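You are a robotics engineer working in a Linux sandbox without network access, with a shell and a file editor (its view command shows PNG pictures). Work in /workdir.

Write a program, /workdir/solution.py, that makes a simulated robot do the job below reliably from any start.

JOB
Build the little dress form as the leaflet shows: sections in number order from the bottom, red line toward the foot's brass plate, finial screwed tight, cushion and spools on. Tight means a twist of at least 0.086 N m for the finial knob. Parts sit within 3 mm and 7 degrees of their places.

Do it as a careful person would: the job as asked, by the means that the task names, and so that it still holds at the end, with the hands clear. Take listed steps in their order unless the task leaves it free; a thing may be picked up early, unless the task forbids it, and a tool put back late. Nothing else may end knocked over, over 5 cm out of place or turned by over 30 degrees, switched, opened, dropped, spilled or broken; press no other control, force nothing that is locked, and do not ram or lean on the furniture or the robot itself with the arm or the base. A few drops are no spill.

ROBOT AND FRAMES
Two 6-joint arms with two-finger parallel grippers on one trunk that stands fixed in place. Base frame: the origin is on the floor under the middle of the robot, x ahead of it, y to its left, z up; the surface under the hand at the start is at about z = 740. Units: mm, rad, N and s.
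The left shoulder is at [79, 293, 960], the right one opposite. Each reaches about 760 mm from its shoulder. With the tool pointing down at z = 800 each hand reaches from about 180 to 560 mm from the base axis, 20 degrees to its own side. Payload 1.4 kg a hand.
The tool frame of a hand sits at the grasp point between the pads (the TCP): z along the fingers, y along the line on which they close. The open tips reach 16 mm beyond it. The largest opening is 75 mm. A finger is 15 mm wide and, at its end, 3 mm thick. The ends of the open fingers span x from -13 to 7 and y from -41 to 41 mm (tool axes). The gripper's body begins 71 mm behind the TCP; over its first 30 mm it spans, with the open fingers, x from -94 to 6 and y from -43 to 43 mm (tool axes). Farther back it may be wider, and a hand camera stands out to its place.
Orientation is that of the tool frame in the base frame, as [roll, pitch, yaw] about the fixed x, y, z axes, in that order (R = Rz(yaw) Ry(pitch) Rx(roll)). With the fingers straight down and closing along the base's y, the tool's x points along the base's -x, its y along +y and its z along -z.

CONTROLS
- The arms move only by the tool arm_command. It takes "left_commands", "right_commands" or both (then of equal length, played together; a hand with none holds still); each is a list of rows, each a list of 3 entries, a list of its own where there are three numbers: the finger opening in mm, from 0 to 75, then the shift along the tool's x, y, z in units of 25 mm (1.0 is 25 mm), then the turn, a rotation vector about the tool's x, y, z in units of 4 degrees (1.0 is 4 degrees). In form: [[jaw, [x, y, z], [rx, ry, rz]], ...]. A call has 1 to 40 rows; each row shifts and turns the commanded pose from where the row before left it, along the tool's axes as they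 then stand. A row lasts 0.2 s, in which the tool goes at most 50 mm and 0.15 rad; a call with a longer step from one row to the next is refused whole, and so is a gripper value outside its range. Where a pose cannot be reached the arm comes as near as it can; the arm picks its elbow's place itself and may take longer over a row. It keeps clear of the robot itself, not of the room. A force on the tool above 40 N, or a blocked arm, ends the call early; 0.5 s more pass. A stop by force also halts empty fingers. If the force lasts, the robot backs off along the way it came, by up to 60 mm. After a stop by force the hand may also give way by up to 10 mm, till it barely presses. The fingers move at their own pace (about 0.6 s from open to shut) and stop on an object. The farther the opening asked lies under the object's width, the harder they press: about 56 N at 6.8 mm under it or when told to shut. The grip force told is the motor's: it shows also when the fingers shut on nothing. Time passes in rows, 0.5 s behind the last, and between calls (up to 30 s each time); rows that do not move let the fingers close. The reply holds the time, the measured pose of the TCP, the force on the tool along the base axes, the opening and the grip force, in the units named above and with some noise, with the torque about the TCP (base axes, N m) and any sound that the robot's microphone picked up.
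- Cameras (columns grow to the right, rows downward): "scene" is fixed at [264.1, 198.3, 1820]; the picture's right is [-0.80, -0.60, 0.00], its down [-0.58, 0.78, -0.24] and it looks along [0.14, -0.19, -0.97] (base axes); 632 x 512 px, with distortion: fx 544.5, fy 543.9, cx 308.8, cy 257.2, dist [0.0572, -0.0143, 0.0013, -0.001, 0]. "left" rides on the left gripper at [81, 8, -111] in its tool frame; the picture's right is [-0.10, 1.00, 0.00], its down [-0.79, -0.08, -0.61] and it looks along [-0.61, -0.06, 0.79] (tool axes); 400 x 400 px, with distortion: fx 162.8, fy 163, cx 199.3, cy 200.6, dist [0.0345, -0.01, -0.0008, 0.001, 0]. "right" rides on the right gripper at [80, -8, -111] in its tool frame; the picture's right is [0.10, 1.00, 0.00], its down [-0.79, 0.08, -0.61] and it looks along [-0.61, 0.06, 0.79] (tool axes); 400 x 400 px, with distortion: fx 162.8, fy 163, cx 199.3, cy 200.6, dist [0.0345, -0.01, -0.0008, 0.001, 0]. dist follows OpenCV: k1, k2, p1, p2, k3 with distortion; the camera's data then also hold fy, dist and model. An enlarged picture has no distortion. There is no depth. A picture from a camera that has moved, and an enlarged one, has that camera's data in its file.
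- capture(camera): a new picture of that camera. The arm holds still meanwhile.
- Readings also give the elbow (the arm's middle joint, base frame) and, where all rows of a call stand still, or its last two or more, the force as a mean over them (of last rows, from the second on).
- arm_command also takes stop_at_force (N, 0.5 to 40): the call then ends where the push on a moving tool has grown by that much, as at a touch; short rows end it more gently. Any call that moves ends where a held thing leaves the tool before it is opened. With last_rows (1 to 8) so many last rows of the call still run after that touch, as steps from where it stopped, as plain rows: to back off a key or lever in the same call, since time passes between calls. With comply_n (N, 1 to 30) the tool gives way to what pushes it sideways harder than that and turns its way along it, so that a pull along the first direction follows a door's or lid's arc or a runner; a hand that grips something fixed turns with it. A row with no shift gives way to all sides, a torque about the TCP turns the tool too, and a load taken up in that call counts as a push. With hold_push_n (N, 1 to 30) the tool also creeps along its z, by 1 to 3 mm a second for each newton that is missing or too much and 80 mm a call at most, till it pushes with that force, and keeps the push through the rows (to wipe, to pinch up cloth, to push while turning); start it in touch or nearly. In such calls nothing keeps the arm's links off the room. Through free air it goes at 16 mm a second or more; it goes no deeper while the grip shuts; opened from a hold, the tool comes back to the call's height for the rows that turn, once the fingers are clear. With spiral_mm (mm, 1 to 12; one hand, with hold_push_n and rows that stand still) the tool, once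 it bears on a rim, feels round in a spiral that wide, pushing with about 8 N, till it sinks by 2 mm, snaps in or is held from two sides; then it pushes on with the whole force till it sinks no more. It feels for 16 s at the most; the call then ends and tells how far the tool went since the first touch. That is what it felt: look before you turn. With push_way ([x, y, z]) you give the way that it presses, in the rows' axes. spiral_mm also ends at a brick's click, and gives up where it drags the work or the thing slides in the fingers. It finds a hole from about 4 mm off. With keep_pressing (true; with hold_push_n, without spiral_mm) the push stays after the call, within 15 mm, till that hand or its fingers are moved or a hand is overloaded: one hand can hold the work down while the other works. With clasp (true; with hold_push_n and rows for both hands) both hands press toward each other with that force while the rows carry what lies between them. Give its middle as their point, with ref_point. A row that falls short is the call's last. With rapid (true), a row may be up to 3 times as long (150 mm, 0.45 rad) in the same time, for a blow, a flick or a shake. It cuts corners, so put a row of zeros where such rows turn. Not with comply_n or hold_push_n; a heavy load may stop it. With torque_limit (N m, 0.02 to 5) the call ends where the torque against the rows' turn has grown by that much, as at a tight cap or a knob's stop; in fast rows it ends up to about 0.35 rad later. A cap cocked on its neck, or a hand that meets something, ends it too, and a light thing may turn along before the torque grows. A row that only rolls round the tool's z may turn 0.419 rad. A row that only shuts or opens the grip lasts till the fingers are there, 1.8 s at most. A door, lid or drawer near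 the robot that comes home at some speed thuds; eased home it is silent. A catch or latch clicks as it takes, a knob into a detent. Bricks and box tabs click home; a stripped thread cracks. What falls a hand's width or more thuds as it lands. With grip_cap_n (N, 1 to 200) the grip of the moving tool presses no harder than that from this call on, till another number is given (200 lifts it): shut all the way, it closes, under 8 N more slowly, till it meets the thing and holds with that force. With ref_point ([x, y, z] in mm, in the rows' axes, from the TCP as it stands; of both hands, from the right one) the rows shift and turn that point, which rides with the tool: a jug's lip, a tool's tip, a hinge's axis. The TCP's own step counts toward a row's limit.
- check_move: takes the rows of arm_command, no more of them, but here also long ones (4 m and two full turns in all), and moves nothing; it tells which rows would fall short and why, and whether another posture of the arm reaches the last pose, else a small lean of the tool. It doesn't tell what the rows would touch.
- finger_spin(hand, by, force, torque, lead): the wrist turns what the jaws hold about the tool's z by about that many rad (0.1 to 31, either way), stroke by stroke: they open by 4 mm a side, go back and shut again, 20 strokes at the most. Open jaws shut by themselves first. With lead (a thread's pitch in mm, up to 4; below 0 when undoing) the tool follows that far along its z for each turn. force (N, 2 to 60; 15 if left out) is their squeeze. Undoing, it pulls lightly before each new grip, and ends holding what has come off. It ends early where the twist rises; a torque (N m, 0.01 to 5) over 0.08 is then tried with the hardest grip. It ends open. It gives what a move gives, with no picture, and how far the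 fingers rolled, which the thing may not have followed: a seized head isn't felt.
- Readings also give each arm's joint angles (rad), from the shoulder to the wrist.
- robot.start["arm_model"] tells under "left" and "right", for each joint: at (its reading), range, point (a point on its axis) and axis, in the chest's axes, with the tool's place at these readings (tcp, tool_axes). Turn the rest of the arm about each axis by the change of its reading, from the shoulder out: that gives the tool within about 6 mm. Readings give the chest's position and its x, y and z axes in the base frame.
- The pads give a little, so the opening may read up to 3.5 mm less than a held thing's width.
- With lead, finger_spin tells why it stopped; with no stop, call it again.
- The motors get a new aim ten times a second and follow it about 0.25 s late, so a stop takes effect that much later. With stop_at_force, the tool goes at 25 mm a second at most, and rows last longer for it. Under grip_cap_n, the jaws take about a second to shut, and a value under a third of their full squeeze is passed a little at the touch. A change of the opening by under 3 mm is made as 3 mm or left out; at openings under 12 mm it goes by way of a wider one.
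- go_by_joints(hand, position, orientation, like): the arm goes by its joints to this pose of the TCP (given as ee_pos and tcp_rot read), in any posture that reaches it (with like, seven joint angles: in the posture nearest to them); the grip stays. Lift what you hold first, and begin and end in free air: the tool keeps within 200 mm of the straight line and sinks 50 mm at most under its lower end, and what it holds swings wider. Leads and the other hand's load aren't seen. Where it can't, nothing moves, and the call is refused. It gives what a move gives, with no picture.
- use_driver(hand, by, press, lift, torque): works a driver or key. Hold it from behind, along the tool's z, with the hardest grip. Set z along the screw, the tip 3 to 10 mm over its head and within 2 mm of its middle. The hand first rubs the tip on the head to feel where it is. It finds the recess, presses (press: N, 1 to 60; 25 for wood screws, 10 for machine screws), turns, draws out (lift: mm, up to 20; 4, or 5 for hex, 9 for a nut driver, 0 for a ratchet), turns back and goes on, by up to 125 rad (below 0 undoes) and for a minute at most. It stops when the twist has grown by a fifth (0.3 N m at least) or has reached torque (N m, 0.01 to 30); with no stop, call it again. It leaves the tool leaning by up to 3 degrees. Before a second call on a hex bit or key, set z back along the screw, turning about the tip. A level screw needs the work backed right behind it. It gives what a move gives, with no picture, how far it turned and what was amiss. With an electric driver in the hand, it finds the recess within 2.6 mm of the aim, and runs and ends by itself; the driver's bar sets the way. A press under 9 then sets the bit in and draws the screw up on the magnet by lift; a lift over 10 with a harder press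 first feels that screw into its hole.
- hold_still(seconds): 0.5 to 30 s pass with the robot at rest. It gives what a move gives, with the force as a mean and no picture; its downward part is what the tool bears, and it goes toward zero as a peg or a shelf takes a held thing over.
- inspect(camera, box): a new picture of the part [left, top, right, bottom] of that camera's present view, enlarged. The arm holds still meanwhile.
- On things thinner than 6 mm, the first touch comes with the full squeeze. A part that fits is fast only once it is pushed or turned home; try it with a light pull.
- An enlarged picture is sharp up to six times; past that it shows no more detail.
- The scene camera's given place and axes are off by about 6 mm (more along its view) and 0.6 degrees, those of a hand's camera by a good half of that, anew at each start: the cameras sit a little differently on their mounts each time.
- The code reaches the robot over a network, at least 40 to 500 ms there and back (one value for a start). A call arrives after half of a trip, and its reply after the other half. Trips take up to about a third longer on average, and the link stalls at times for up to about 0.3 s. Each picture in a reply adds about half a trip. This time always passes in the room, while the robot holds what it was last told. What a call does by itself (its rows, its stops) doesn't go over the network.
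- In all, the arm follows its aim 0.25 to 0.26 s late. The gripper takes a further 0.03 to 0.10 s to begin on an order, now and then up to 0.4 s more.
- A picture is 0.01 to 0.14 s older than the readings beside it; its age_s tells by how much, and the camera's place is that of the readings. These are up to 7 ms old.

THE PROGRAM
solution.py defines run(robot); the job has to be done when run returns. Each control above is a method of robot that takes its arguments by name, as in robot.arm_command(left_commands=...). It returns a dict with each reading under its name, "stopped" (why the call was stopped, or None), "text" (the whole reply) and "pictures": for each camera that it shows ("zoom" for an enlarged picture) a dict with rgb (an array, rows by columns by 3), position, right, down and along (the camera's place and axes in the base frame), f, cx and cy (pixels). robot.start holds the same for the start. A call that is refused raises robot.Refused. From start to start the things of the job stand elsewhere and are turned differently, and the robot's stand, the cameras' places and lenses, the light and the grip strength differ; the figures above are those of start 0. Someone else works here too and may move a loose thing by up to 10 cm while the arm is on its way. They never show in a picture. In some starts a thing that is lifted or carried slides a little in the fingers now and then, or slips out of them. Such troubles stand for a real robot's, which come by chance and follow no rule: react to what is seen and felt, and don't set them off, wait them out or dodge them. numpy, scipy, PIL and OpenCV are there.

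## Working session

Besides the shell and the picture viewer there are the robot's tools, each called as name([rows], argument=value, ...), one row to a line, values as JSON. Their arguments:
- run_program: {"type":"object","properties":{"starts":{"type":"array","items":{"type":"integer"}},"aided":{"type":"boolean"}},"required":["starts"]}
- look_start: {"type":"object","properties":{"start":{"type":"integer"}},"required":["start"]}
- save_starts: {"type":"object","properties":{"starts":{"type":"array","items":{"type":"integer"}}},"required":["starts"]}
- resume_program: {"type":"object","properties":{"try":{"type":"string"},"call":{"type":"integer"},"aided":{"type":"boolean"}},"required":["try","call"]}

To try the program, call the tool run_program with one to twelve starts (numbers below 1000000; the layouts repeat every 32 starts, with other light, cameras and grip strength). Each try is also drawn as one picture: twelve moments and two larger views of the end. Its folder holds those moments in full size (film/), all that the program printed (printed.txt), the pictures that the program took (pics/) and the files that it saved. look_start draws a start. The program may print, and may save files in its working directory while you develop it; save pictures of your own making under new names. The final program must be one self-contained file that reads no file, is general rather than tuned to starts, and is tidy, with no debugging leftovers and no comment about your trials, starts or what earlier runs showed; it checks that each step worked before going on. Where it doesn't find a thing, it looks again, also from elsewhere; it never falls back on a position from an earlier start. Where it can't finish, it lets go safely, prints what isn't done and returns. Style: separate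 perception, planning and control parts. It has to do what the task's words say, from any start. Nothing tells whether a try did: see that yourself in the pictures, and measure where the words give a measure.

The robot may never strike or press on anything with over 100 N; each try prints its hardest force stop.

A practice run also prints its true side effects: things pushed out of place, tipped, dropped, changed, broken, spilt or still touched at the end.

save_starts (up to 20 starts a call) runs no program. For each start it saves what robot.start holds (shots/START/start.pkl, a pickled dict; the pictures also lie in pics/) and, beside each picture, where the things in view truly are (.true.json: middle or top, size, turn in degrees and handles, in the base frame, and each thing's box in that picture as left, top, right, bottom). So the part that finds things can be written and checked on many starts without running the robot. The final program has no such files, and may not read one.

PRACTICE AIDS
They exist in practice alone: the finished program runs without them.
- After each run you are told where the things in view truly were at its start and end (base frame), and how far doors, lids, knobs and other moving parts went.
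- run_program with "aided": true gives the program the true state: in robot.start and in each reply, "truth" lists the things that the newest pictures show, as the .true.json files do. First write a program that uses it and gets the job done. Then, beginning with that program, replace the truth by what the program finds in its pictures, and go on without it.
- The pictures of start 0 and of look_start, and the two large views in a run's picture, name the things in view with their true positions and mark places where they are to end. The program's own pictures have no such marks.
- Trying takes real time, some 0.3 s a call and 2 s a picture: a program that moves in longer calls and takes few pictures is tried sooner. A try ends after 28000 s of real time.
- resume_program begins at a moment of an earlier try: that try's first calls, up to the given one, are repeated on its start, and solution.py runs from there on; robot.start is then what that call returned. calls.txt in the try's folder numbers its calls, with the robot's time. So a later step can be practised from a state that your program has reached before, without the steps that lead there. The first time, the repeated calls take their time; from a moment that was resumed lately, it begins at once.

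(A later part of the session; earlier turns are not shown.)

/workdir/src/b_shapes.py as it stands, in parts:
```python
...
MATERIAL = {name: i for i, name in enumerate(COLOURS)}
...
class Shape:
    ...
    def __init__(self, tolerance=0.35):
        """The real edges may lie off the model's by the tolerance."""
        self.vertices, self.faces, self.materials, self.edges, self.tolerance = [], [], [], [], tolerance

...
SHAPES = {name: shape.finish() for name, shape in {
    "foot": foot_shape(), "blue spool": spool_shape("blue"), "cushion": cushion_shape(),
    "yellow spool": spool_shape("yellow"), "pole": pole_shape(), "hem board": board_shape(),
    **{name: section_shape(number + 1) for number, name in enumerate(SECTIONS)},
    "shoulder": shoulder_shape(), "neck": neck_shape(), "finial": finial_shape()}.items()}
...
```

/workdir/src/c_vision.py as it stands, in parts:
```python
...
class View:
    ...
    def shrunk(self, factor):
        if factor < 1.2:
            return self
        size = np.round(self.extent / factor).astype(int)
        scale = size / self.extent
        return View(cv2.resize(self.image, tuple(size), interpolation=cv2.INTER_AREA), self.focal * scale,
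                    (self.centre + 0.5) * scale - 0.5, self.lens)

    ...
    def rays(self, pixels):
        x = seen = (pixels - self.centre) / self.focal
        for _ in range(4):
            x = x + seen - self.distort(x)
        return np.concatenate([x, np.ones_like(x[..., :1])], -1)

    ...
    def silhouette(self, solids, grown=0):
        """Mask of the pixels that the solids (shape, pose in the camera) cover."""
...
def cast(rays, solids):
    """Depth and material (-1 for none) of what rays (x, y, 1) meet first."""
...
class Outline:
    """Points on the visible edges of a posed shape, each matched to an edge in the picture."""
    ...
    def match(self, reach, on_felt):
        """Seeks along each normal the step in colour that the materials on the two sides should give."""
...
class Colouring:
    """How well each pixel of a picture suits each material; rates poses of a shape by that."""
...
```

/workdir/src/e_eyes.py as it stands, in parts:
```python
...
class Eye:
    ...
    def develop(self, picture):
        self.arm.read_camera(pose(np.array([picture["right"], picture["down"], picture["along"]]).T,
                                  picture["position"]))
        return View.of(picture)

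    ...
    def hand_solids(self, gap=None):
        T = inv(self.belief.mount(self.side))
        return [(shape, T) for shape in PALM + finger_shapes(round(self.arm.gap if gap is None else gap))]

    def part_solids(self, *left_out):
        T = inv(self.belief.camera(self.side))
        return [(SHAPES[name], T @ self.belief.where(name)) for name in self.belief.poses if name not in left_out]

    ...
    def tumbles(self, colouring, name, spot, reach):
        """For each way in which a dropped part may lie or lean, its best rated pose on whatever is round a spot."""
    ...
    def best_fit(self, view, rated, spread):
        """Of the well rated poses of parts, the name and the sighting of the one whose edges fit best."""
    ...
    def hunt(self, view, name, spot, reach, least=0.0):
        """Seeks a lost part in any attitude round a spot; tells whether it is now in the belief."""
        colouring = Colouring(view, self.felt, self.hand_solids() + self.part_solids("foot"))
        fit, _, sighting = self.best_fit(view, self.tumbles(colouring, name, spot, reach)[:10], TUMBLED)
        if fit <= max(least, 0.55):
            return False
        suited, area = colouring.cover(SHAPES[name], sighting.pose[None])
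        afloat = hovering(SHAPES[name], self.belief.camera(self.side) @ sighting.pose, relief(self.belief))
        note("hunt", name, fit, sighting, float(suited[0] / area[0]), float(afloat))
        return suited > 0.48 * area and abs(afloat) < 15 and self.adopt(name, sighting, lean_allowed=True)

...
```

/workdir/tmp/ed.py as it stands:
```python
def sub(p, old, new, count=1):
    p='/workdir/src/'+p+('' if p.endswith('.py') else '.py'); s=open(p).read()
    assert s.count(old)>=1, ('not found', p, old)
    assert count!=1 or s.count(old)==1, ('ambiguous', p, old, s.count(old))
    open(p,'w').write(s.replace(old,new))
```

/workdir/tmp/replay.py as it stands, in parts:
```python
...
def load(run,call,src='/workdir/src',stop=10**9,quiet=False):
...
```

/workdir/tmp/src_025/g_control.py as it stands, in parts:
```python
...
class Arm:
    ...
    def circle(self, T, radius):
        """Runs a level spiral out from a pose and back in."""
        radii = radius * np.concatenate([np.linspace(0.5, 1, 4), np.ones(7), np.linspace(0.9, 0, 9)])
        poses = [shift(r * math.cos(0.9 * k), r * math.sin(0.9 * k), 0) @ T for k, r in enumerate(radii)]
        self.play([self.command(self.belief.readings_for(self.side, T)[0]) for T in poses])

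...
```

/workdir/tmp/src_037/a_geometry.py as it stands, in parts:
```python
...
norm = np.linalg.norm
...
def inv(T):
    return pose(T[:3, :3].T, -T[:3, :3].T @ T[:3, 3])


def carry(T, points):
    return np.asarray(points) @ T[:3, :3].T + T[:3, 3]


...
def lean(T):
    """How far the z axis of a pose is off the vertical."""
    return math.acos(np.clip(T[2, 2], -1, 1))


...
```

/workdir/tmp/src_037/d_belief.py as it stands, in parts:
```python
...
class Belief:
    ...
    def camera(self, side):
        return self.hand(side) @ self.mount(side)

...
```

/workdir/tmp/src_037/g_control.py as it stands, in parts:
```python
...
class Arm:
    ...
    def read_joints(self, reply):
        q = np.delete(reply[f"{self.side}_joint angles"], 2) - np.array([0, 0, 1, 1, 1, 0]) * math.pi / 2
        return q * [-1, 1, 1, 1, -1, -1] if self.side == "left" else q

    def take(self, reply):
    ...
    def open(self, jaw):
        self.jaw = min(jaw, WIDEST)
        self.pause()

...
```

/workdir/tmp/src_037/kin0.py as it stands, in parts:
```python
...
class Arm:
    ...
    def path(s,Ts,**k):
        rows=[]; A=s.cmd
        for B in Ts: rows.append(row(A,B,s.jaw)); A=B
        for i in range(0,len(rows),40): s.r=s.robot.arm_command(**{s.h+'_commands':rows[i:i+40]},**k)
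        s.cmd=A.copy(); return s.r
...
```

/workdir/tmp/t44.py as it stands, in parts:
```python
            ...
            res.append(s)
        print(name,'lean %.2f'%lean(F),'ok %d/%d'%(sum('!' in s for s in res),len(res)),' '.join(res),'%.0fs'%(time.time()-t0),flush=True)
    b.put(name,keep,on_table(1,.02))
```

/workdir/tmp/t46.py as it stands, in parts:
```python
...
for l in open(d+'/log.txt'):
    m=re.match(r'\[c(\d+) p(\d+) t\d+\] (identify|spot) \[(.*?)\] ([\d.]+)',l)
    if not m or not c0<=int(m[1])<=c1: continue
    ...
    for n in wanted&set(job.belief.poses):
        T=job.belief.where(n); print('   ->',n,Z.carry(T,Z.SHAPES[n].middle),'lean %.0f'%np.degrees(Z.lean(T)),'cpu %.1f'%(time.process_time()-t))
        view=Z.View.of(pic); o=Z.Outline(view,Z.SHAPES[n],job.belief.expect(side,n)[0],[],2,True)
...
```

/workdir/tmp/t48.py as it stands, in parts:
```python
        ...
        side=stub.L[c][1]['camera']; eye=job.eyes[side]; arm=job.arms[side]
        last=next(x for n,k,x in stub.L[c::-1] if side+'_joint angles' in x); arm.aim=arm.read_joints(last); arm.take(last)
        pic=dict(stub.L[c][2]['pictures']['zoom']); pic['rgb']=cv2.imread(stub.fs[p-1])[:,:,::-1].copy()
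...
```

```bash
cd /workdir && sed -n 515,545p runs/038_start96/log.txt | cut -c1-200; cat tmp/last.py | head -20; ls runs/038_start96/pics | sed -n 140,160p
```

```text
[c372 p144 t633] DROP pole d 97 [380.1  90.5 836.8] 
[c375 p144 t638] SETBACK injected drop 
[c376 p144 t639] DROPPED pole 
[c377 p145 t639] measure foot q=0.55 n=64 px=1.86 True 1.86  chi=1
[c377 p145 t639] measure shoulder q=0.69 n=29 px=2.73 True 1.47  chi=2
[c377 p145 t639] measure section 1 q=0.71 n=25 px=3.39 True 1.25  chi=2
[c377 p145 t639] measure section 7 q=0.78 n=24 px=3.80 True 1.29  chi=1
[c377 p145 t639] measure finial q=0.89 n=27 px=1.88 True 0.96  chi=0
[c378 p146 t639] spot [382.5 100.  750. ] 12.727621 
[c378 p146 t639] identify pole 0.12 r0.00 | pole 0.11 r0.00 | pole 0.11 r0.00 | finial 0.10 r0.00 
[c378 p146 t639] identify pole 0.22 r0.00 | pole 0.20 r0.00 | pole 0.17 r0.00 | pole 0.15 r0.00 
[c379 p147 t639] identify pole 0.27 r0.00 | pole 0.16 r0.00 | pole 0.14 r0.00 | pole 0.10 r0.00 
[c379 p147 t639] ===== find pole 
[c379 p147 t639] STATE pole [([377.0, 109.0, 767.0], 0.0, 60)] 
[c382 p148 t643] measure foot q=0.67 n=107 px=1.49 True 1.58  chi=1
[c382 p148 t643] measure shoulder q=0.76 n=38 px=2.36 True 1.24  chi=2
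[c382 p148 t643] measure section 3 q=0.67 n=21 px=3.94 True 1.52  chi=1
[c382 p148 t643] measure section 5 q=0.52 n=18 px=3.28 True 0.96  chi=1
[c382 p148 t643] measure neck q=0.86 n=18 px=2.48 True 0.71  chi=0
[c383 p149 t643] spot [ 262.5 -290.   750. ] 45.948112 
[c383 p149 t643] identify section 2 0.07 r0.00 | section 2 0.06 r0.00 | section 3 0.06 r0.00 | section 7 0.04 r0.00 
[c383 p149 t643] identify pole 0.22 r0.00 | pole 0.22 r0.00 | pole 0.20 r0.00 | pole 0.19 r0.00 
[c384 p150 t643] identify pole 0.19 r0.00 | pole 0.18 r0.00 | pole 0.13 r0.00 | pole 0.12 r0.00 
[c387 p151 t648] measure foot q=0.57 n=62 px=2.06 True 1.57  chi=2
[c387 p151 t648] measure section 2 q=0.72 n=85 px=1.42 True 1.02  chi=2
[c387 p151 t648] measure section 5 q=0.51 n=17 px=3.52 True 1.23  chi=0
[c387 p151 t648] measure finial q=0.78 n=19 px=2.23 True 0.91  chi=2
[c387 p151 t648] measure neck q=0.89 n=17 px=2.87 True 0.74  chi=1
[c388 p152 t648] spot [387.5 102.5 750. ] 15.023292 
[c388 p152 t648] identify finial 0.15 r0.00 
[c388 p152 t648] identify pole 0.21 r0.00 | pole 0.21 r0.00 | pole 0.21 r0.00 | pole 0.18 r0.00 
import sys,glob,cv2,numpy as np
# last.py out run:first:count ...   (picture indices as in the log's p-number; negative = from the end)
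ims=[]
for a in sys.argv[1:]:
    run,i,n=a.split(':'); i=int(i); n=int(n)
    d=glob.glob('/workdir/runs/'+run.replace('/','_start'))[0]
    fs=sorted([f for f in glob.glob(d+'/pics/*.png') if not f.split('/')[-1].startswith('000_')],key=lambda f:int(f.split('/')[-1].split('_')[0]))
    i=len(fs)+i if i<0 else i-1
    for k in range(i,min(i+n,len(fs))):
        im=cv2.resize(cv2.imread(fs[k]),(380,380),interpolation=cv2.INTER_AREA); im=(255*(im/255.)**0.75).astype(np.uint8); cv2.putText(im,'%s p%d'%(run,k+1),(4,16),0,0.55,(0,255,255),2); ims.append(im)
cols=min(len(ims),4 if len(ims)!=6 else 3)
while len(ims)%cols: ims.append(np.zeros_like(ims[0]))
cv2.imwrite('/workdir/tmp/o.png',np.vstack([np.hstack(ims[i:i+cols]) for i in range(0,len(ims),cols)]))
154_zoom.png
160_zoom.json
160_zoom.png
163_zoom.json
163_zoom.png
164_right.json
164_right.png
169_zoom.json
169_zoom.png
173_zoom.json
173_zoom.png
176_right.json
176_right.png
177_zoom.json
177_zoom.png
183_zoom.json
183_zoom.png
189_zoom.json
189_zoom.png
190_left.json
190_left.png
```

```bash
cd /workdir && time python3 tmp/t44.py 4 "blue spool" neck finial pole 2>&1 | grep -v "^\[c" | cut -c1-200
```

```text
Traceback (most recent call last):
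  File "/workdir/tmp/t44.py", line 17, in <module>
    b.put(name,standing(x,y,rng.uniform(0,6.28))@F,on_table(1,.02)); s=''
               ~~~~~~~~~~~~~~~~~~~~~~~~~~~~~~~~~^~
ValueError: matmul: Input operand 1 has a mismatch in its core dimension 0, with gufunc signature (n?,k),(k,m?)->(n?,m?) (size 3 is different from 4)
real	0m0.615s
user	0m0.785s
sys	0m0.037s
```

```bash
cd /workdir && sed -i 's/standing(x,y,rng.uniform(0,6.28))@F,/standing(x,y,rng.uniform(0,6.28))@S.resting(F),/; s/%lean(F)/%lean(pose(F))/; s/%lean(F),/%lean(pose(F)),/' tmp/t44.py && time python3 tmp/t44.py 5 "blue spool" neck finial pole 2>&1 | grep -v "^\[c" | cut -c1-200; python3 tmp/last.py 038/96:145:8
```

```text
blue spool lean 1.57 ok 5/5 0.5! 0.3! 0.5! 1.5>0.3! 0.3! 8s
neck lean 1.73 ok 5/5 0.5! 1.8>0.5! 1.8>0.5! 0.3! 0.8! 9s
neck lean 3.14 ok 5/5 1.8>0.8! 1.8>0.8! 1.8>0.5! 1.8>0.8! 1.8>0.3! 30s
finial lean 1.94 ok 5/5 0.8! 0.5! 1.8>1.9>0.8! 0.8! 0.8! 7s
finial lean 3.14 ok 5/5 1.8>0.8! 1.8>0.5! 1.8>0.8! 1.8>1.9>0.8! 1.8>0.5! 27s
pole lean 1.57 ok 5/5 0.0! 0.0! 0.0! 1.8>0.0! 0.0! 4s
real	1m26.109s
user	1m26.225s
sys	0m0.072s
```

View /workdir/tmp/o.png

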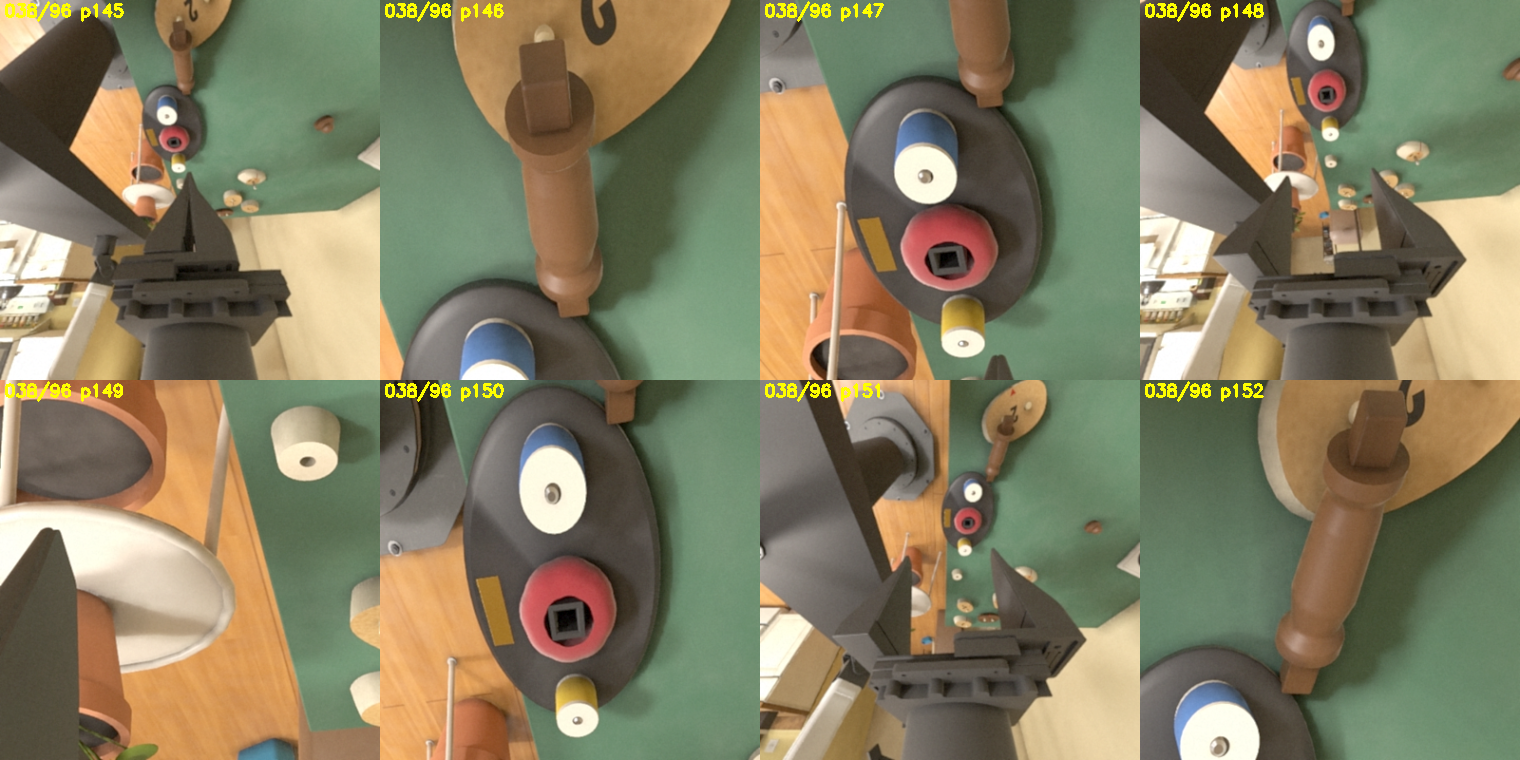

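```bash
cd /workdir && sed -n '/^class Colouring/,$p' src/c_vision.py; sed -n '/^class Sighting/,/^class Colouring/p' src/c_vision.py
```

```text
class Colouring:
    """How well each pixel of a picture suits each material; rates poses of a shape by that."""

    def __init__(self, view, felt, hidden):
        self.view = view = view.shrunk(view.focal[0] / 260)
        features = colour_features(cv2.GaussianBlur(view.image, (0, 0), 0.6)) - felt
        bare = felt_share(features)
        spread = 0.11 + 0.12 * norm(PALETTE[:, 1:], axis=1)
        distance = ((features - PALETTE[:, None, None]) / np.column_stack([spread * 0 + 0.55, spread, spread])
                    [:, None, None]) ** 2
        maps = (1 - bare) * (0.1 + 0.9 * np.exp(-0.5 * distance.sum(3))) - bare
        maps[MATERIAL["felt"]] = 0
        self.maps = np.pad(maps * ~view.silhouette(hidden), ((0, 0), (1, 1), (1, 1)))

    def cover(self, shape, poses):
        """How much of the picture suits a shape at each pose, and how much it covers there."""
        turned = poses[:, :3, :3].transpose(0, 2, 1)
        points = shape.patches @ turned + poses[:, None, :3, 3]
        facing = -np.einsum("ijk,ijk->ij", shape.patch_normals @ turned, points)
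        pixels = np.clip(self.view.project(points) + 1.5, 0, self.view.extent + 1).astype(int)
        suits = self.maps[shape.patch_materials, pixels[..., 1], pixels[..., 0]]
        areas = np.maximum(facing, 0) / np.maximum(points[..., 2], 30) ** 3 * shape.patch_area
        return (areas * suits).sum(1), areas.sum(1)

    def rate(self, shape, poses):
        """Grows with the area that a shape covers at each pose and with the share of it that suits."""
        suited, area = self.cover(shape, poses)
        return suited * abs(suited) / (area + 1e-9)

    def climb(self, shape, start, doubt, count=300, rounds=4):
        """The best rated pose near a start with the covariance doubt, and its rating."""
        random = np.random.default_rng(0)
        values, vectors = np.linalg.eigh(doubt)
        root = vectors * np.sqrt(np.maximum(values, 0))
        for scale in 0.55 ** np.arange(rounds):
            twists = random.normal(size=(count, 6)) @ root.T * scale
            twists[0] = 0
            poses = np.tile(np.eye(4), (count, 1, 1))
            poses[:, :3, :3], poses[:, :3, 3] = Rotation.from_rotvec(twists[:, 3:]).as_matrix(), twists[:, :3]
            ratings = self.rate(shape, start @ poses)
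            start = start @ poses[ratings.argmax()]
        return start, ratings.max()
class Sighting:
    """A shape fitted to a picture: its pose in the camera, how well it fits, and what the picture tells of it."""

    def __init__(self, view, shape, guess, doubt, others, on_felt, slack, start=None):
        """The guess has the covariance doubt; the edges are sought up to slack mm from the start."""
        self.shape, self.pose = shape, guess if start is None else start
        self.quality = self.support = self.marked = 0.0
        self.pixel = pixel = max(carry(guess, shape.middle)[2], 30) / view.focal[0]
        trust = np.linalg.inv(doubt + np.diag([0.01] * 3 + [1e-6] * 3))
        coarse = max(slack / pixel / 5, 1)
        for factor, reach in ((coarse, 5), (coarse, 3), (coarse ** 0.5, 3), (1, 2)):
            outline = Outline(view.shrunk(factor), shape, self.pose, others, reach, on_felt)
            if len(outline.points) < 12:
                return
            for scale in (reach / 2, reach / 4, 0.6):
                errors, slopes = outline.errors(self.pose)
                weights = outline.strength / (1 + (errors / scale) ** 2) ** 2
                weighted = slopes.T * weights / (0.25 * max(1, weights.sum() / 80))
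                self.information, pull = weighted @ slopes, weighted @ errors
                step = np.linalg.solve(self.information + trust, pull + trust @ twist(inv(self.pose) @ guess))
                self.pose, self.pull = self.pose @ nudge(step), pull - self.information @ step
        close = abs(outline.errors(self.pose)[0]) < max(0.7, shape.tolerance / pixel)
        met = close * np.minimum(2 * outline.strength, 1)
        self.support = outline.contrast @ met
        self.quality = self.support / outline.contrast.sum()
        marks = np.isin(outline.sides, [MATERIAL["red"], MATERIAL["brass"]]).any(0)
        self.marked = met[marks].sum() / (marks.sum() + 1)
        self.outline = outline

    def measurement(self, expected):
        """The twist from an expected pose to the seen one, and its covariance."""
        noise = np.linalg.inv(self.information + np.diag([1e-4] * 3 + [1e-1] * 3))
        middle = carry(self.pose, self.shape.middle)
        ray = middle @ self.pose[:3, :3]
        relative = 0.5 * self.pixel / self.shape.size
        bias = np.diag([(0.2 * self.pixel + 0.04) ** 2] * 3 + [(1.5 * relative + 0.002) ** 2] * 3)
        bias[:3, :3] += np.outer(ray, ray) * (relative + 0.001) ** 2
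        lever = adjoint(shift(*self.shape.middle))
        return twist(inv(expected) @ self.pose) + noise @ self.pull, noise + lever @ bias @ lever.T


def felt_share(features):
    """How surely each pixel is felt, from its colour features next to the felt's."""
    return 1 / (1 + np.exp(np.clip((norm(features[..., 1:], axis=-1) - 0.19) / 0.025, -20, 20)))


class Colouring:
```

```bash
cd /workdir && cat > tmp/t47.py <<'E'
import sys,time,re; sys.path.insert(0,'/workdir/tmp')
from replay import *
import copy
run,c0,c1=sys.argv[1],int(sys.argv[2]),int(sys.argv[3]); near=[float(v) for v in sys.argv[4:6]]
d='/workdir/runs/'+run.replace('/','_start')
job,r,Z=load(run,c0); stub=r.robot; B=copy.deepcopy(job.belief.__dict__)
ims=[]
name='pole'; S=Z.SHAPES[name]
for l in open(d+'/log.txt'):
    m=re.match(r'\[c(\d+) p(\d+) t\d+\] (identify|spot) \[(.*?)\] ([\d.]+)',l)
    if not m or not c0<=int(m[1])<=c1: continue
    c,p=int(m[1]),int(m[2]); spot=np.array([float(v) for v in m[4].split()]); w=float(m[5])
    if near and np.linalg.norm(spot[:2]-near)>50: continue
    job.belief.__dict__.update(copy.deepcopy(B))
    side=stub.L[c][1]['camera']; eye=job.eyes[side]; arm=job.arms[side]
    last=next(x for n,k,x in stub.L[c::-1] if side+'_joint angles' in x); arm.aim=arm.read_joints(last); arm.take(last)
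    pic=dict(stub.L[c][2]['pictures']['zoom']); pic['rgb']=cv2.imread(stub.fs[p-1])[:,:,::-1].copy()
    view=eye.develop(pic); cam=job.belief.camera(side)
    print(c,p,spot,w,'cam',cam[:3,3].round())
    for hid in (eye.hand_solids()+eye.part_solids('foot'),eye.hand_solids()):
        col=Z.Colouring(view,eye.felt,hid); rated=eye.tumbles(col,name,spot,33)
        im=cv2.resize(pic['rgb'][:,:,::-1],(400,400)).copy()
        for k,(ra,n,(T,)) in enumerate(rated[:3]):
            print('    %.4f'%ra,Z.carry(T,S.middle).round(),'lean %.0f'%np.degrees(Z.lean(T)),T[:3,2].round(2))
            o=Z.Outline(view,S,Z.inv(cam)@T,[],2,True)
            for u,v in o.pixels: cv2.circle(im,(int(u),int(v)),1,[(0,255,0),(255,0,0),(0,0,255)][k],-1)
        fit,_,s=eye.best_fit(view,rated[:10],Z.TUMBLED); print('   fit',fit)
        ims.append(im)
ims=ims[:12]
while len(ims)%4: ims.append(np.zeros_like(ims[0]))
cv2.imwrite('/workdir/tmp/o.png',np.vstack([np.hstack(ims[i:i+4]) for i in range(0,len(ims),4)]))
E
python3 tmp/t47.py 038/96 379 480 385 105 2>&1 | cut -c1-160 | head -70
```

```text
388 152 [387.5 102.5 750. ] 15.023292 cam [ 298.  150. 1079.]
    0.0211 [372. 101. 790.] lean 30 [-0.2  0.5  0.9]
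    0.0203 [375. 111. 786.] lean 19 [-0.2  0.2  0.9]
    0.0195 [376. 110. 785.] lean 19 [-0.3  0.2  0.9]
[c379 p147 t0] identify pole 0.17 r0.00 | pole 0.16 r0.00 | pole 0.13 r0.00 | pole 0.13 r0.00 
   fit 0.1691773570647453
    0.0316 [373. 134. 809.] lean 31 [-0.3 -0.4  0.9]
    0.0305 [376. 144. 804.] lean 154 [ 0.4  0.1 -0.9]
    0.0304 [371. 129. 808.] lean 38 [-0.2 -0.6  0.8]
[c379 p147 t0] identify pole 0.32 r0.00 | pole 0.32 r0.00 | pole 0.27 r0.00 | pole 0.25 r0.00 
   fit 0.3249970290074882
396 158 [385.   97.5 750. ] 12.648018 cam [ 287.  316. 1105.]
    0.0119 [375. 124. 788.] lean 27 [-0.3  0.3  0.9]
    0.0117 [376. 114. 780.] lean 40 [-0.2  0.6  0.8]
    0.0108 [380. 112. 770.] lean 27 [-0.3  0.3  0.9]
[c379 p147 t0] identify pole 0.27 r0.00 | pole 0.23 r0.00 | pole 0.22 r0.00 | pole 0.22 r0.00 
   fit 0.2685319502429771
    0.0137 [375. 136. 793.] lean 20 [-0.3  0.1  0.9]
    0.0131 [379. 141. 788.] lean 72 [0.1 0.9 0.3]
    0.0129 [381. 126. 772.] lean 24 [-0.3  0.2  0.9]
[c379 p147 t0] identify pole 0.41 r0.00 | pole 0.25 r0.00 | pole 0.23 r0.00 | pole 0.22 r0.00 
   fit 0.4099873609812418
463 190 [387.5  95.  750. ] 9.276915 cam [ 281. -134. 1072.]
    0.0042 [373.  81. 775.] lean 32 [-0.2 -0.5  0.8]
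    0.0040 [370.  75. 779.] lean 32 [-0.3 -0.5  0.8]
    0.0037 [374.  86. 775.] lean 42 [-0.3 -0.6  0.7]
[c379 p147 t0] identify pole 0.21 r0.00 | pole 0.19 r0.00 | pole 0.18 r0.00 | pole 0.16 r0.00 
   fit 0.20690585221551525
    0.0094 [359.  64. 832.] lean 14 [-0.2 -0.1  1. ]
    0.0086 [364.  79. 814.] lean 18 [-0.3 -0.1  0.9]
    0.0078 [371. 112. 798.] lean 70 [-0.2 -0.9  0.3]
[c379 p147 t0] identify pole 0.43 r0.00 | pole 0.31 r0.00 | pole 0.27 r0.00 | pole 0.27 r0.00 
   fit 0.4274879859474985
473 198 [385.   92.5 750. ] 12.461889 cam [ 337. -115. 1015.]
    0.0067 [376.  71. 783.] lean 43 [-0.1 -0.7  0.7]
    0.0066 [378.  75. 774.] lean 31 [-0.2 -0.5  0.8]
    0.0061 [380.  78. 784.] lean 47 [-0.2 -0.7  0.7]
[c379 p147 t0] identify pole 0.15 r0.00 | pole 0.12 r0.00 | pole 0.07 r0.00 | pole 0.07 r0.00 
   fit 0.1456131387965854
    0.0126 [378.  87. 803.] lean 58 [-0.2 -0.8  0.5]
    0.0110 [376.  78. 790.] lean 23 [-0.2 -0.3  0.9]
    0.0108 [379.  88. 785.] lean 16 [-0.1 -0.3  1. ]
[c379 p147 t0] identify pole 0.13 r0.00 | pole 0.13 r0.00 | pole 0.12 r0.00 | pole 0.11 r0.00 
   fit 0.13422681938255954
```

View /workdir/tmp/o.png

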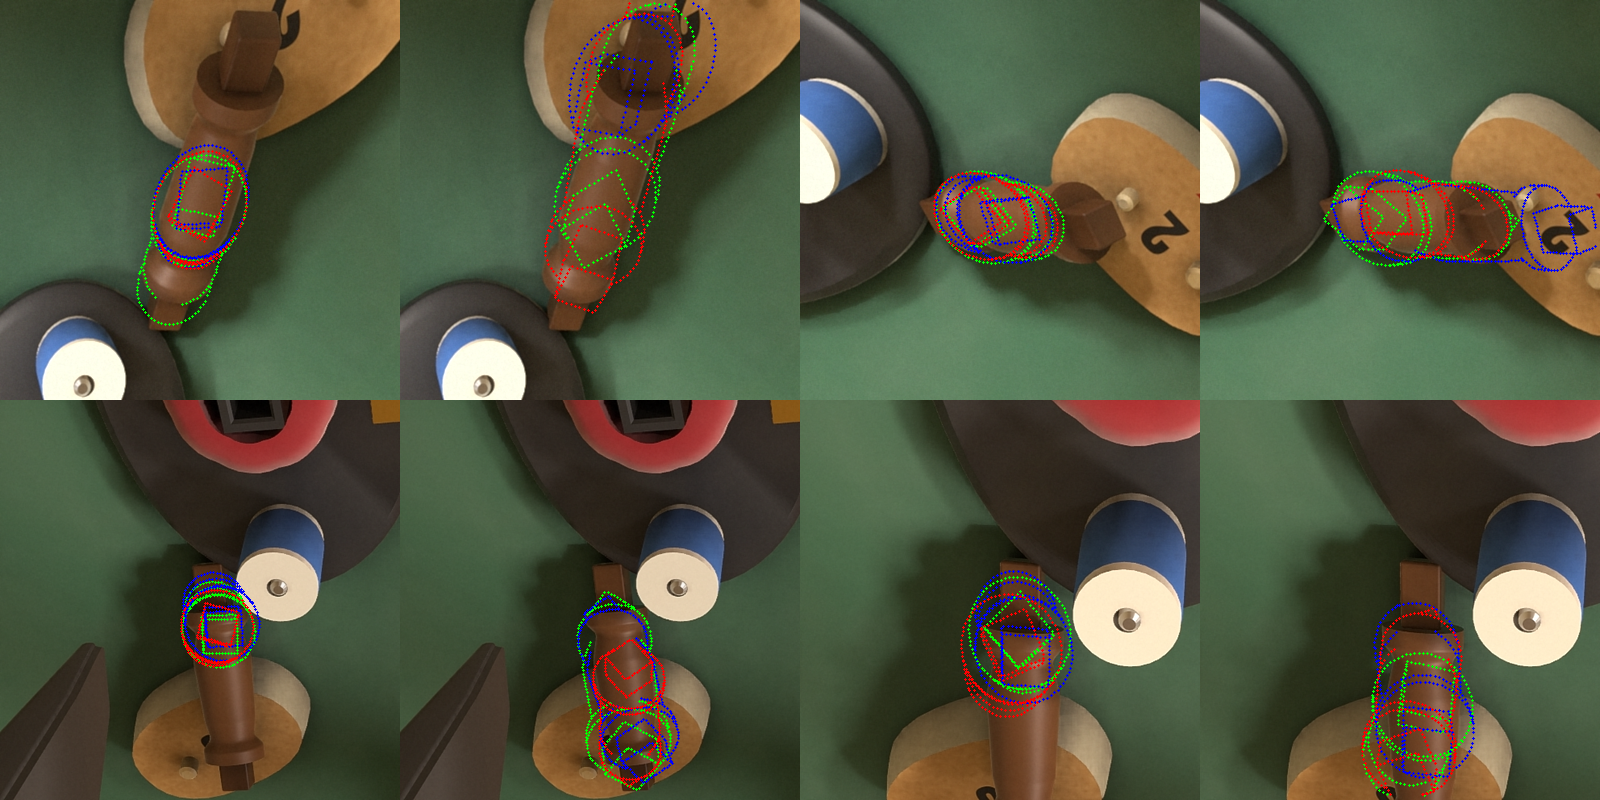

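```bash
cd /workdir && sed -n '1,/^class Sighting/p' src/c_vision.py | head -165
```

```text
from b_shapes import *

# ======================================================================================================
# Perception: one picture
# ======================================================================================================


def colour_features(rgb):
    """Log brightness, log red/green and log blue/green."""
    logs = np.log(rgb + 6.0)
    return np.stack([logs.mean(-1), logs[..., 0] - logs[..., 1], logs[..., 2] - logs[..., 1]], -1)


class View:
    """A picture with its lens."""

    def __init__(self, image, focal, centre, lens):
        self.image, self.focal, self.centre, self.lens = image, focal, centre, lens
        self.extent = np.array(image.shape[1::-1])

    @classmethod
    def of(cls, picture):
        return cls(picture["rgb"].astype(np.float32), np.array([picture["f"], picture.get("fy", picture["f"])]),
                   np.array([picture["cx"], picture["cy"]]), picture.get("dist"))

    def shrunk(self, factor):
        if factor < 1.2:
            return self
        size = np.round(self.extent / factor).astype(int)
        scale = size / self.extent
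        return View(cv2.resize(self.image, tuple(size), interpolation=cv2.INTER_AREA), self.focal * scale,
                    (self.centre + 0.5) * scale - 0.5, self.lens)

    def distort(self, x):
        if self.lens is None:
            return x
        k1, k2, p1, p2 = self.lens[:4]
        r2 = np.minimum((x ** 2).sum(-1, keepdims=True), 4)
        return (x * (1 + k1 * r2 + k2 * r2 ** 2) + 2 * x[..., :1] * x[..., 1:] * [p1, p2]
                + (r2 + 2 * x ** 2) * [p2, p1])

    def project(self, points):
        """Pixels of points given in the camera's frame."""
        return self.distort(points[..., :2] / np.maximum(points[..., 2:], 1)) * self.focal + self.centre

    def rays(self, pixels):
        x = seen = (pixels - self.centre) / self.focal
        for _ in range(4):
            x = x + seen - self.distort(x)
        return np.concatenate([x, np.ones_like(x[..., :1])], -1)

    def holds(self, pixels, border=0):
        return ((pixels >= border) & (pixels <= self.extent - 1 - border)).all(-1)

    def silhouette(self, solids, grown=0):
        """Mask of the pixels that the solids (shape, pose in the camera) cover."""
        mask = np.zeros(self.image.shape[:2], np.uint8)
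        for shape, T in solids:
            points = carry(T, shape.vertices)
            if points[:, 2].min() > 5:
                pixels = np.round(np.clip(self.project(points), -4000, 4000) * 8).astype(np.int32)
                cv2.fillConvexPoly(mask, cv2.convexHull(pixels), 1, shift=3)
        return cv2.dilate(mask, np.ones((2 * grown + 1,) * 2, np.uint8)) > 0


def sample(image, pixels):
    return cv2.remap(image, pixels.astype(np.float32), None, cv2.INTER_LINEAR, borderMode=cv2.BORDER_REPLICATE)


def cast(rays, solids):
    """Depth and material (-1 for none) of what rays (x, y, 1) meet first."""
    depth, material = np.full(len(rays), 1e5), np.full(len(rays), -1)
    for shape, T in solids:
        points = carry(T, shape.vertices)
        if points[:, 2].min() < 5:
            continue
        flat = points[:, :2] / points[:, 2:]
        near = np.flatnonzero(((rays[:, :2] > flat.min(0)) & (rays[:, :2] < flat.max(0))).all(1))
        if not len(near):
            continue
        normals, corners = shape.normals @ T[:3, :3].T, points[shape.faces]
        offsets = (normals * corners[:, 0]).sum(1)
        facing = np.flatnonzero(offsets < 0)
        corners, through = corners[facing], rays[near]
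        inside = np.all([through @ np.cross(corners[:, i], corners[:, i - 1]).T >= 0 for i in range(3)], 0)
        ray, face = np.nonzero(inside)
        ray, face = near[ray], facing[face]
        z = offsets[face] / np.minimum((rays[ray] * normals[face]).sum(1), -1e-9)
        np.minimum.at(depth, ray, z)
        first = z <= depth[ray]
        material[ray[first]] = shape.materials[face[first]]
    return depth, material


class Outline:
    """Points on the visible edges of a posed shape, each matched to an edge in the picture."""

    def __init__(self, view, shape, T, others, reach, on_felt):
        self.view = view
        self.spread(shape, T, others)
        if len(self.points):
            self.match(reach, on_felt)

    def spread(self, shape, T, others):
        view, vertices = self.view, carry(T, shape.vertices)
        facing = ((shape.normals @ T[:3, :3].T) * vertices[shape.faces[:, 0]]).sum(1) < 0
        a, b, one, two, sharp = shape.edges.T
        shown = (facing[one] != facing[two]) | (facing[one] & (sharp > 0))
        a, b, pixels = a[shown], b[shown], view.project(vertices)
        lengths = np.minimum(norm(pixels[b] - pixels[a], axis=1), 1000) + 1e-9
        ends = np.cumsum(lengths)
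        step = max(3.0, ends[-1] / 400)
        along = np.arange(step / 2, ends[-1], step)
        edge = np.searchsorted(ends, along)
        a, b, share = a[edge], b[edge], ((ends[edge] - along) / lengths[edge])[:, None]
        points = vertices[a] * share + vertices[b] * (1 - share)
        normals = (pixels[b] - pixels[a])[:, ::-1] * [1, -1] / lengths[edge, None]
        rays = points / np.maximum(points[:, 2:], 1)
        aside = np.pad(normals, ((0, 0), (0, 1))) * np.maximum(0.3 / np.maximum(points[:, 2:], 1), 1 / view.focal[0])
        depth, material = cast(np.vstack([rays, rays - aside, rays + aside]), [(shape, T), *others])
        depth, material = depth.reshape(3, -1), material.reshape(3, -1)
        seen = (depth[0] > points[:, 2] - 1) & (points[:, 2] > 10) & view.holds(view.project(points), 3)
        self.points, self.normals = carry(inv(T), points[seen]), normals[seen]
        self.pixels, self.sides = view.project(points[seen]), material[1:, seen]

    def match(self, reach, on_felt):
        """Seeks along each normal the step in colour that the materials on the two sides should give."""
        offsets = np.arange(-reach - 3, reach + 3.01, 0.5)
        lines = self.pixels[:, None] + self.normals[:, None] * offsets[:, None]
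        tangents = (self.normals[:, ::-1] * [1, -1])[:, None]
        profiles = sum(sample(self.view.image, lines + tangents * k) for k in (-1.5, 0, 1.5)) / 3
        slopes = 2 * ndimage.gaussian_filter1d(colour_features(profiles + 6), 1.6, axis=1, order=1)
        expected = PALETTE[np.maximum(self.sides[1], 0)] - PALETTE[np.maximum(self.sides[0], 0)]
        tint = norm(expected[:, 1:], axis=1)
        weights = np.column_stack([0.7 * np.clip(expected[:, 0] / 0.5, -1, 1),
                                   2.0 * expected[:, 1:] / np.maximum(tint, 0.18)[:, None]])
        scores = (slopes * weights[:, None]).sum(2) + 0.3 * abs(slopes[..., 0])
        self.contrast = np.clip(tint / 0.2 + abs(expected[:, 0]) / 0.7, 0.15, 1)
        if not on_felt:
            free = (self.sides < 0).any(0)
            scores[free] = (1.6 * norm(slopes[..., 1:], axis=2) + abs(slopes[..., 0]))[free]
        rows = np.arange(len(scores))
        best = (scores * np.exp(-0.5 * (offsets / reach) ** 2) * (abs(offsets) <= reach)).argmax(1)
        best = np.clip(best, 4, len(offsets) - 5)
        light = ndimage.gaussian_filter1d((profiles / 255) ** 2.2, 1.6, axis=1, order=1)
        ridge = (light * light[rows, best][:, None]).sum(2)
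        window = best[:, None] + np.arange(-3, 4)
        peak = window[rows, ridge[rows[:, None], window].argmax(1)]
        before, top, after = (ridge[rows, peak + k] for k in (-1, 0, 1))
        fine = np.clip(0.5 * (before - after) / np.minimum(before - 2 * top + after, -1e-12), -1, 1)
        self.found = self.pixels + self.normals * (offsets[peak] + 0.5 * fine)[:, None]
        self.strength = np.clip((scores[rows, best] - 0.025) / 0.06, 0, 1) * (abs(peak - best) < 3)

    def errors(self, T):
        """The distances in pixels left at pose T, and how a twist of T shrinks them."""
        points = carry(T, self.points)
        across = self.normals * self.view.focal / points[:, 2:]
        pull = np.column_stack([across, -(across * points[:, :2]).sum(1) / points[:, 2]]) @ T[:3, :3]
        return (((self.found - self.view.project(points)) * self.normals).sum(1),
                np.hstack([pull, np.cross(self.points, pull)]))


class Sighting:
```

```bash
cd /workdir && cat > tmp/e46.py <<'E'
from ed import sub
sub('c_vision','''    def __init__(self, view, felt, hidden):
        self.view = view = view.shrunk(view.focal[0] / 260)
''','''    def __init__(self, view, felt, hidden, behind=()):
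        """Hidden solids count neither way. Solids that may lie behind the shape claim the pixels that suit them."""
        self.view = view = view.shrunk(view.focal[0] / 260)
''')
sub('c_vision','''        maps = (1 - bare) * (0.1 + 0.9 * np.exp(-0.5 * distance.sum(3))) - bare
        maps[MATERIAL["felt"]] = 0
''','''        maps = (1 - bare) * (0.1 + 0.9 * np.exp(-0.5 * distance.sum(3)))
        rows, columns = np.nonzero(view.silhouette(behind))
        if len(rows):
            expected = cast(view.rays(np.column_stack([columns, rows])), behind)[1]
            maps[:, rows, columns] -= maps[expected, rows, columns] * (expected >= 0)
        maps -= bare
        maps[MATERIAL["felt"]] = 0
''')
sub('e_eyes','''Colouring(view, self.felt, self.hand_solids() + self.part_solids("foot"))''','''Colouring(view, self.felt, self.hand_solids(), self.part_solids())''')
E
cd tmp && python3 e46.py && cd .. && sed -i "s/for hid in (eye.hand_solids()+eye.part_solids('foot'),eye.hand_solids()):/for hid in (0,):/; s/col=Z.Colouring(view,eye.felt,hid)/t0=time.process_time(); col=Z.Colouring(view,eye.felt,eye.hand_solids(),eye.part_solids()); print('t',time.process_time()-t0)/" tmp/t47.py && python3 tmp/t47.py 038/96 379 600 385 105 2>&1 | cut -c1-160 | head -70; grep -n "PALETTE\|MATERIAL =" -A4 src/b_shapes.py | head -30
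```

```text
388 152 [387.5 102.5 750. ] 15.023292 cam [ 298.  150. 1079.]
t 0.04181090199999993
    0.0213 [377. 112. 785.] lean 24 [-0.2  0.3  0.9]
    0.0213 [378. 120. 783.] lean 125 [ 0.3  0.8 -0.6]
    0.0211 [372. 101. 790.] lean 30 [-0.2  0.5  0.9]
[c379 p147 t0] identify pole 0.46 r0.00 | pole 0.32 r0.00 | pole 0.24 r0.00 | pole 0.20 r0.00 
   fit 0.46354585888873695
396 158 [385.   97.5 750. ] 12.648018 cam [ 287.  316. 1105.]
t 0.03841769900000003
    0.0129 [375. 139. 795.] lean 22 [-0.3  0.1  0.9]
    0.0119 [375. 126. 790.] lean 27 [-0.3  0.3  0.9]
    0.0114 [378. 124. 778.] lean 24 [-0.3  0.3  0.9]
[c379 p147 t0] identify pole 0.43 r0.00 | pole 0.37 r0.00 | pole 0.22 r0.00 | pole 0.16 r0.00 
   fit 0.42538571852133483
463 190 [387.5  95.  750. ] 9.276915 cam [ 281. -134. 1072.]
t 0.03751304700000002
    0.0053 [367.  69. 795.] lean 26 [-0.2 -0.4  0.9]
    0.0045 [377. 110. 774.] lean 31 [-0.1  0.5  0.9]
    0.0045 [374.  83. 780.] lean 25 [-0.2 -0.4  0.9]
[c379 p147 t0] identify pole 0.62 r0.00 | pole 0.56 r0.00 | pole 0.42 r0.00 | pole 0.38 r0.00 
   fit 0.6152413902398387
473 198 [385.   92.5 750. ] 12.461889 cam [ 337. -115. 1015.]
t 0.03157155499999975
    0.0084 [378.  87. 774.] lean 41 [-0.2 -0.6  0.8]
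    0.0082 [378.  77. 774.] lean 22 [-0.1 -0.3  0.9]
    0.0078 [377.  82. 786.] lean 47 [-0.2 -0.7  0.7]
[c379 p147 t0] identify pole 0.31 r0.00 | pole 0.27 r0.00 | pole 0.21 r0.00 | pole 0.14 r0.00 
   fit 0.3074307648847025
529 228 [382.5  95.  750. ] 10.909741 cam [ 337. -116. 1016.]
t 0.04021680000000005
    0.0077 [378.  83. 783.] lean 47 [-0.1 -0.7  0.7]
    0.0077 [378.  74. 793.] lean 37 [-0.1 -0.6  0.8]
    0.0071 [378.  76. 782.] lean 12 [-0.1 -0.2  1. ]
[c379 p147 t0] identify pole 0.26 r0.00 | pole 0.22 r0.00 | pole 0.17 r0.00 | pole 0.13 r0.00 
   fit 0.2613383165338966
544 237 [385.  95. 750.] 12.444936 cam [ 289.  316. 1103.]
t 0.03651764699999971
    0.0123 [377. 118. 775.] lean 27 [-0.3  0.3  0.9]
    0.0123 [377. 118. 777.] lean 28 [-0.3  0.4  0.9]
    0.0120 [375. 125. 786.] lean 25 [-0.3  0.3  0.9]
[c379 p147 t0] identify pole 0.36 r0.00 | pole 0.27 r0.00 | pole 0.26 r0.00 | pole 0.18 r0.00 
   fit 0.3564238675191241
572 251 [385.   97.5 750. ] 14.74398 cam [ 299.  150. 1078.]
t 0.03983953200000023
    0.0219 [374. 111. 790.] lean 21 [-0.3  0.2  0.9]
    0.0212 [371. 125. 805.] lean 37 [-0.3 -0.5  0.8]
    0.0205 [377. 108. 779.] lean 25 [-0.2  0.4  0.9]
[c379 p147 t0] identify pole 0.49 r0.00 | pole 0.47 r0.00 | pole 0.39 r0.00 | pole 0.29 r0.00 
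   fit 0.4883501993960743
16:MATERIAL = {name: i for i, name in enumerate(COLOURS)}
17:PALETTE = np.array(list(COLOURS.values()))
18-
19-
20-def oval(half_width, front=None, back=None, power=2.0, corners=32):
21-    front = half_width if front is None else front
```

View /workdir/tmp/o.png

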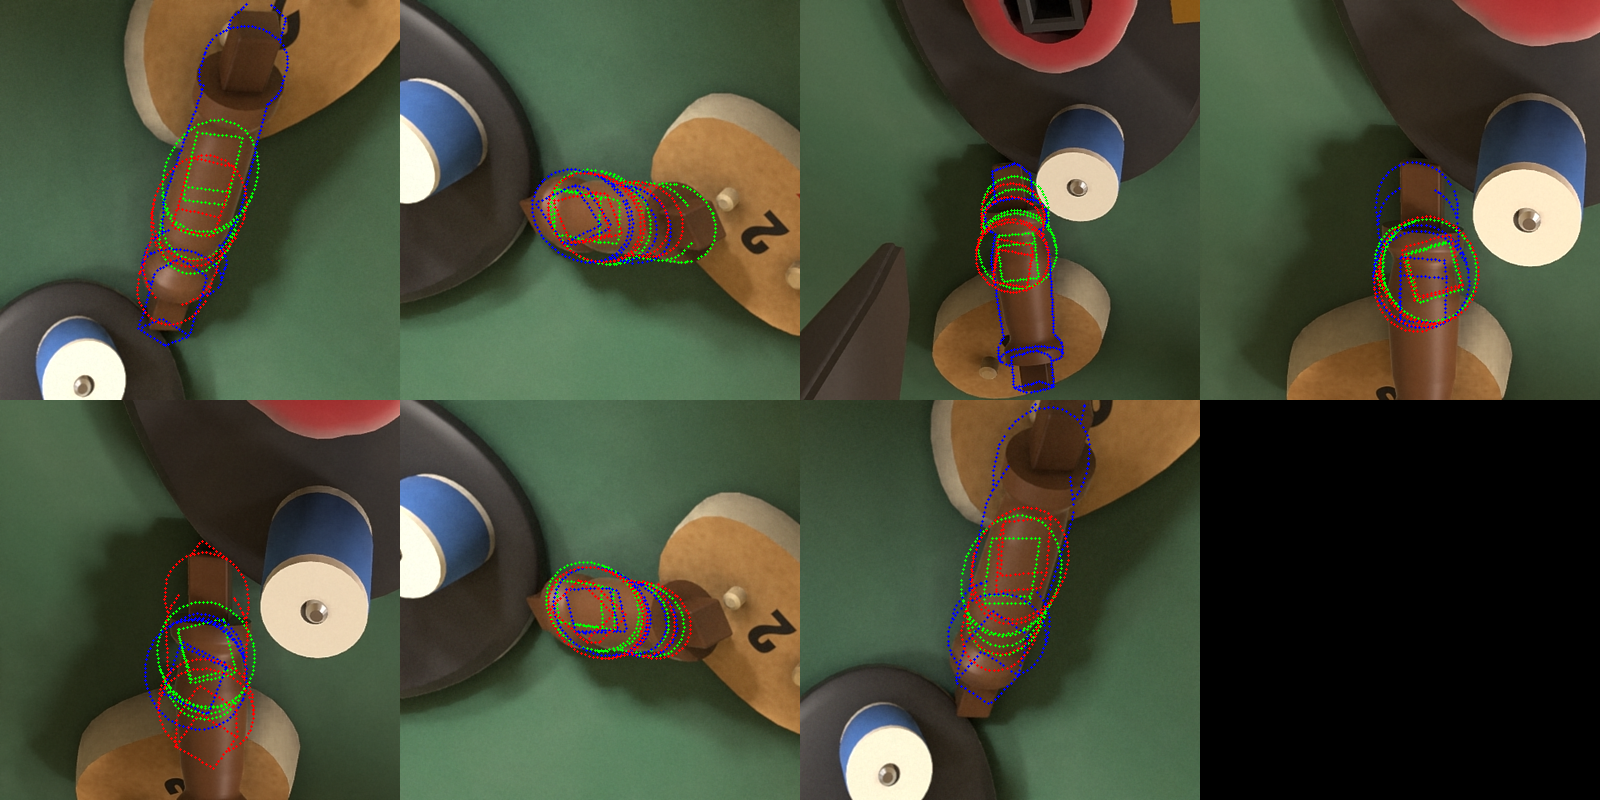

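```bash
cd /workdir && grep -H "] hunt " runs/038_*/log.txt runs/037_*/log.txt | sed 's/runs\///; s/\/log.txt//' | cut -c1-170 | head -50
```

```text
038_start100:[c261 p105 t460] hunt blue spool 0.81 q=0.81 n=82 px=0.87 0.81 0.21 
038_start100:[c313 p123 t575] hunt cushion 0.89 q=0.89 n=233 px=0.32 0.53 -0.17 
038_start100:[c363 p139 t680] hunt yellow spool 0.96 q=0.96 n=256 px=0.27 0.73 0.80 
038_start100:[c404 p157 t753] hunt yellow spool 0.97 q=0.97 n=192 px=0.36 0.76 1.01 
038_start100:[c445 p174 t822] hunt yellow spool 0.97 q=0.97 n=181 px=0.37 0.79 1.11 
038_start100:[c486 p191 t889] hunt yellow spool 0.98 q=0.98 n=190 px=0.36 0.82 1.12 
038_start100:[c507 p199 t929] hunt yellow spool 0.96 q=0.96 n=219 px=0.32 0.83 -0.09 
038_start100:[c542 p211 t990] hunt yellow spool 0.96 q=0.96 n=204 px=0.41 0.82 0.24 
038_start100:[c582 p228 t1054] hunt yellow spool 0.98 q=0.98 n=189 px=0.36 0.82 1.30 
038_start100:[c622 p245 t1117] hunt yellow spool 0.98 q=0.98 n=198 px=0.34 0.82 1.52 
038_start100:[c645 p253 t1162] hunt yellow spool 0.96 q=0.96 n=218 px=0.32 0.79 0.13 
038_start101:[c262 p109 t514] hunt cushion 0.92 q=0.92 n=156 px=0.29 0.58 -15.31 
038_start101:[c263 p110 t514] hunt cushion 0.87 q=0.87 n=96 px=0.58 0.43 -1.36 
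038_start101:[c437 p178 t911] hunt section 2 0.58 q=0.58 n=55 px=0.30 0.16 -1.90 
038_start101:[c565 p225 t1215] hunt section 6 0.99 q=0.99 n=308 px=0.31 0.62 3.11 
038_start101:[c588 p236 t1253] hunt section 6 0.99 q=0.99 n=236 px=0.44 0.82 1.05 
038_start102:[c292 p111 t494] hunt yellow spool 0.94 q=0.94 n=90 px=0.68 0.65 -0.46 
038_start102:[c392 p146 t685] hunt section 1 1.05 q=0.86 n=173 px=0.30 0.34 -4.51 
038_start102:[c629 p231 t1109] hunt section 7 1.14 q=0.97 n=338 px=0.38 0.84 1.50 
038_start97:[c805 p290 t1381] hunt finial 0.87 q=0.87 n=101 px=0.40 0.81 1.96 
038_start98:[c409 p149 t688] hunt hem board 0.68 q=0.68 n=75 px=0.58 0.34 4.88 
038_start98:[c435 p161 t722] hunt hem board 0.88 q=0.88 n=80 px=0.64 0.30 -2.01 
038_start98:[c447 p167 t737] hunt hem board 0.73 q=0.73 n=74 px=0.65 0.37 -31.28 
038_start98:[c526 p204 t836] hunt hem board 0.72 q=0.72 n=123 px=0.62 0.47 -32.38 
038_start98:[c563 p226 t876] hunt hem board 0.71 q=0.71 n=144 px=0.38 0.39 11.89 
```

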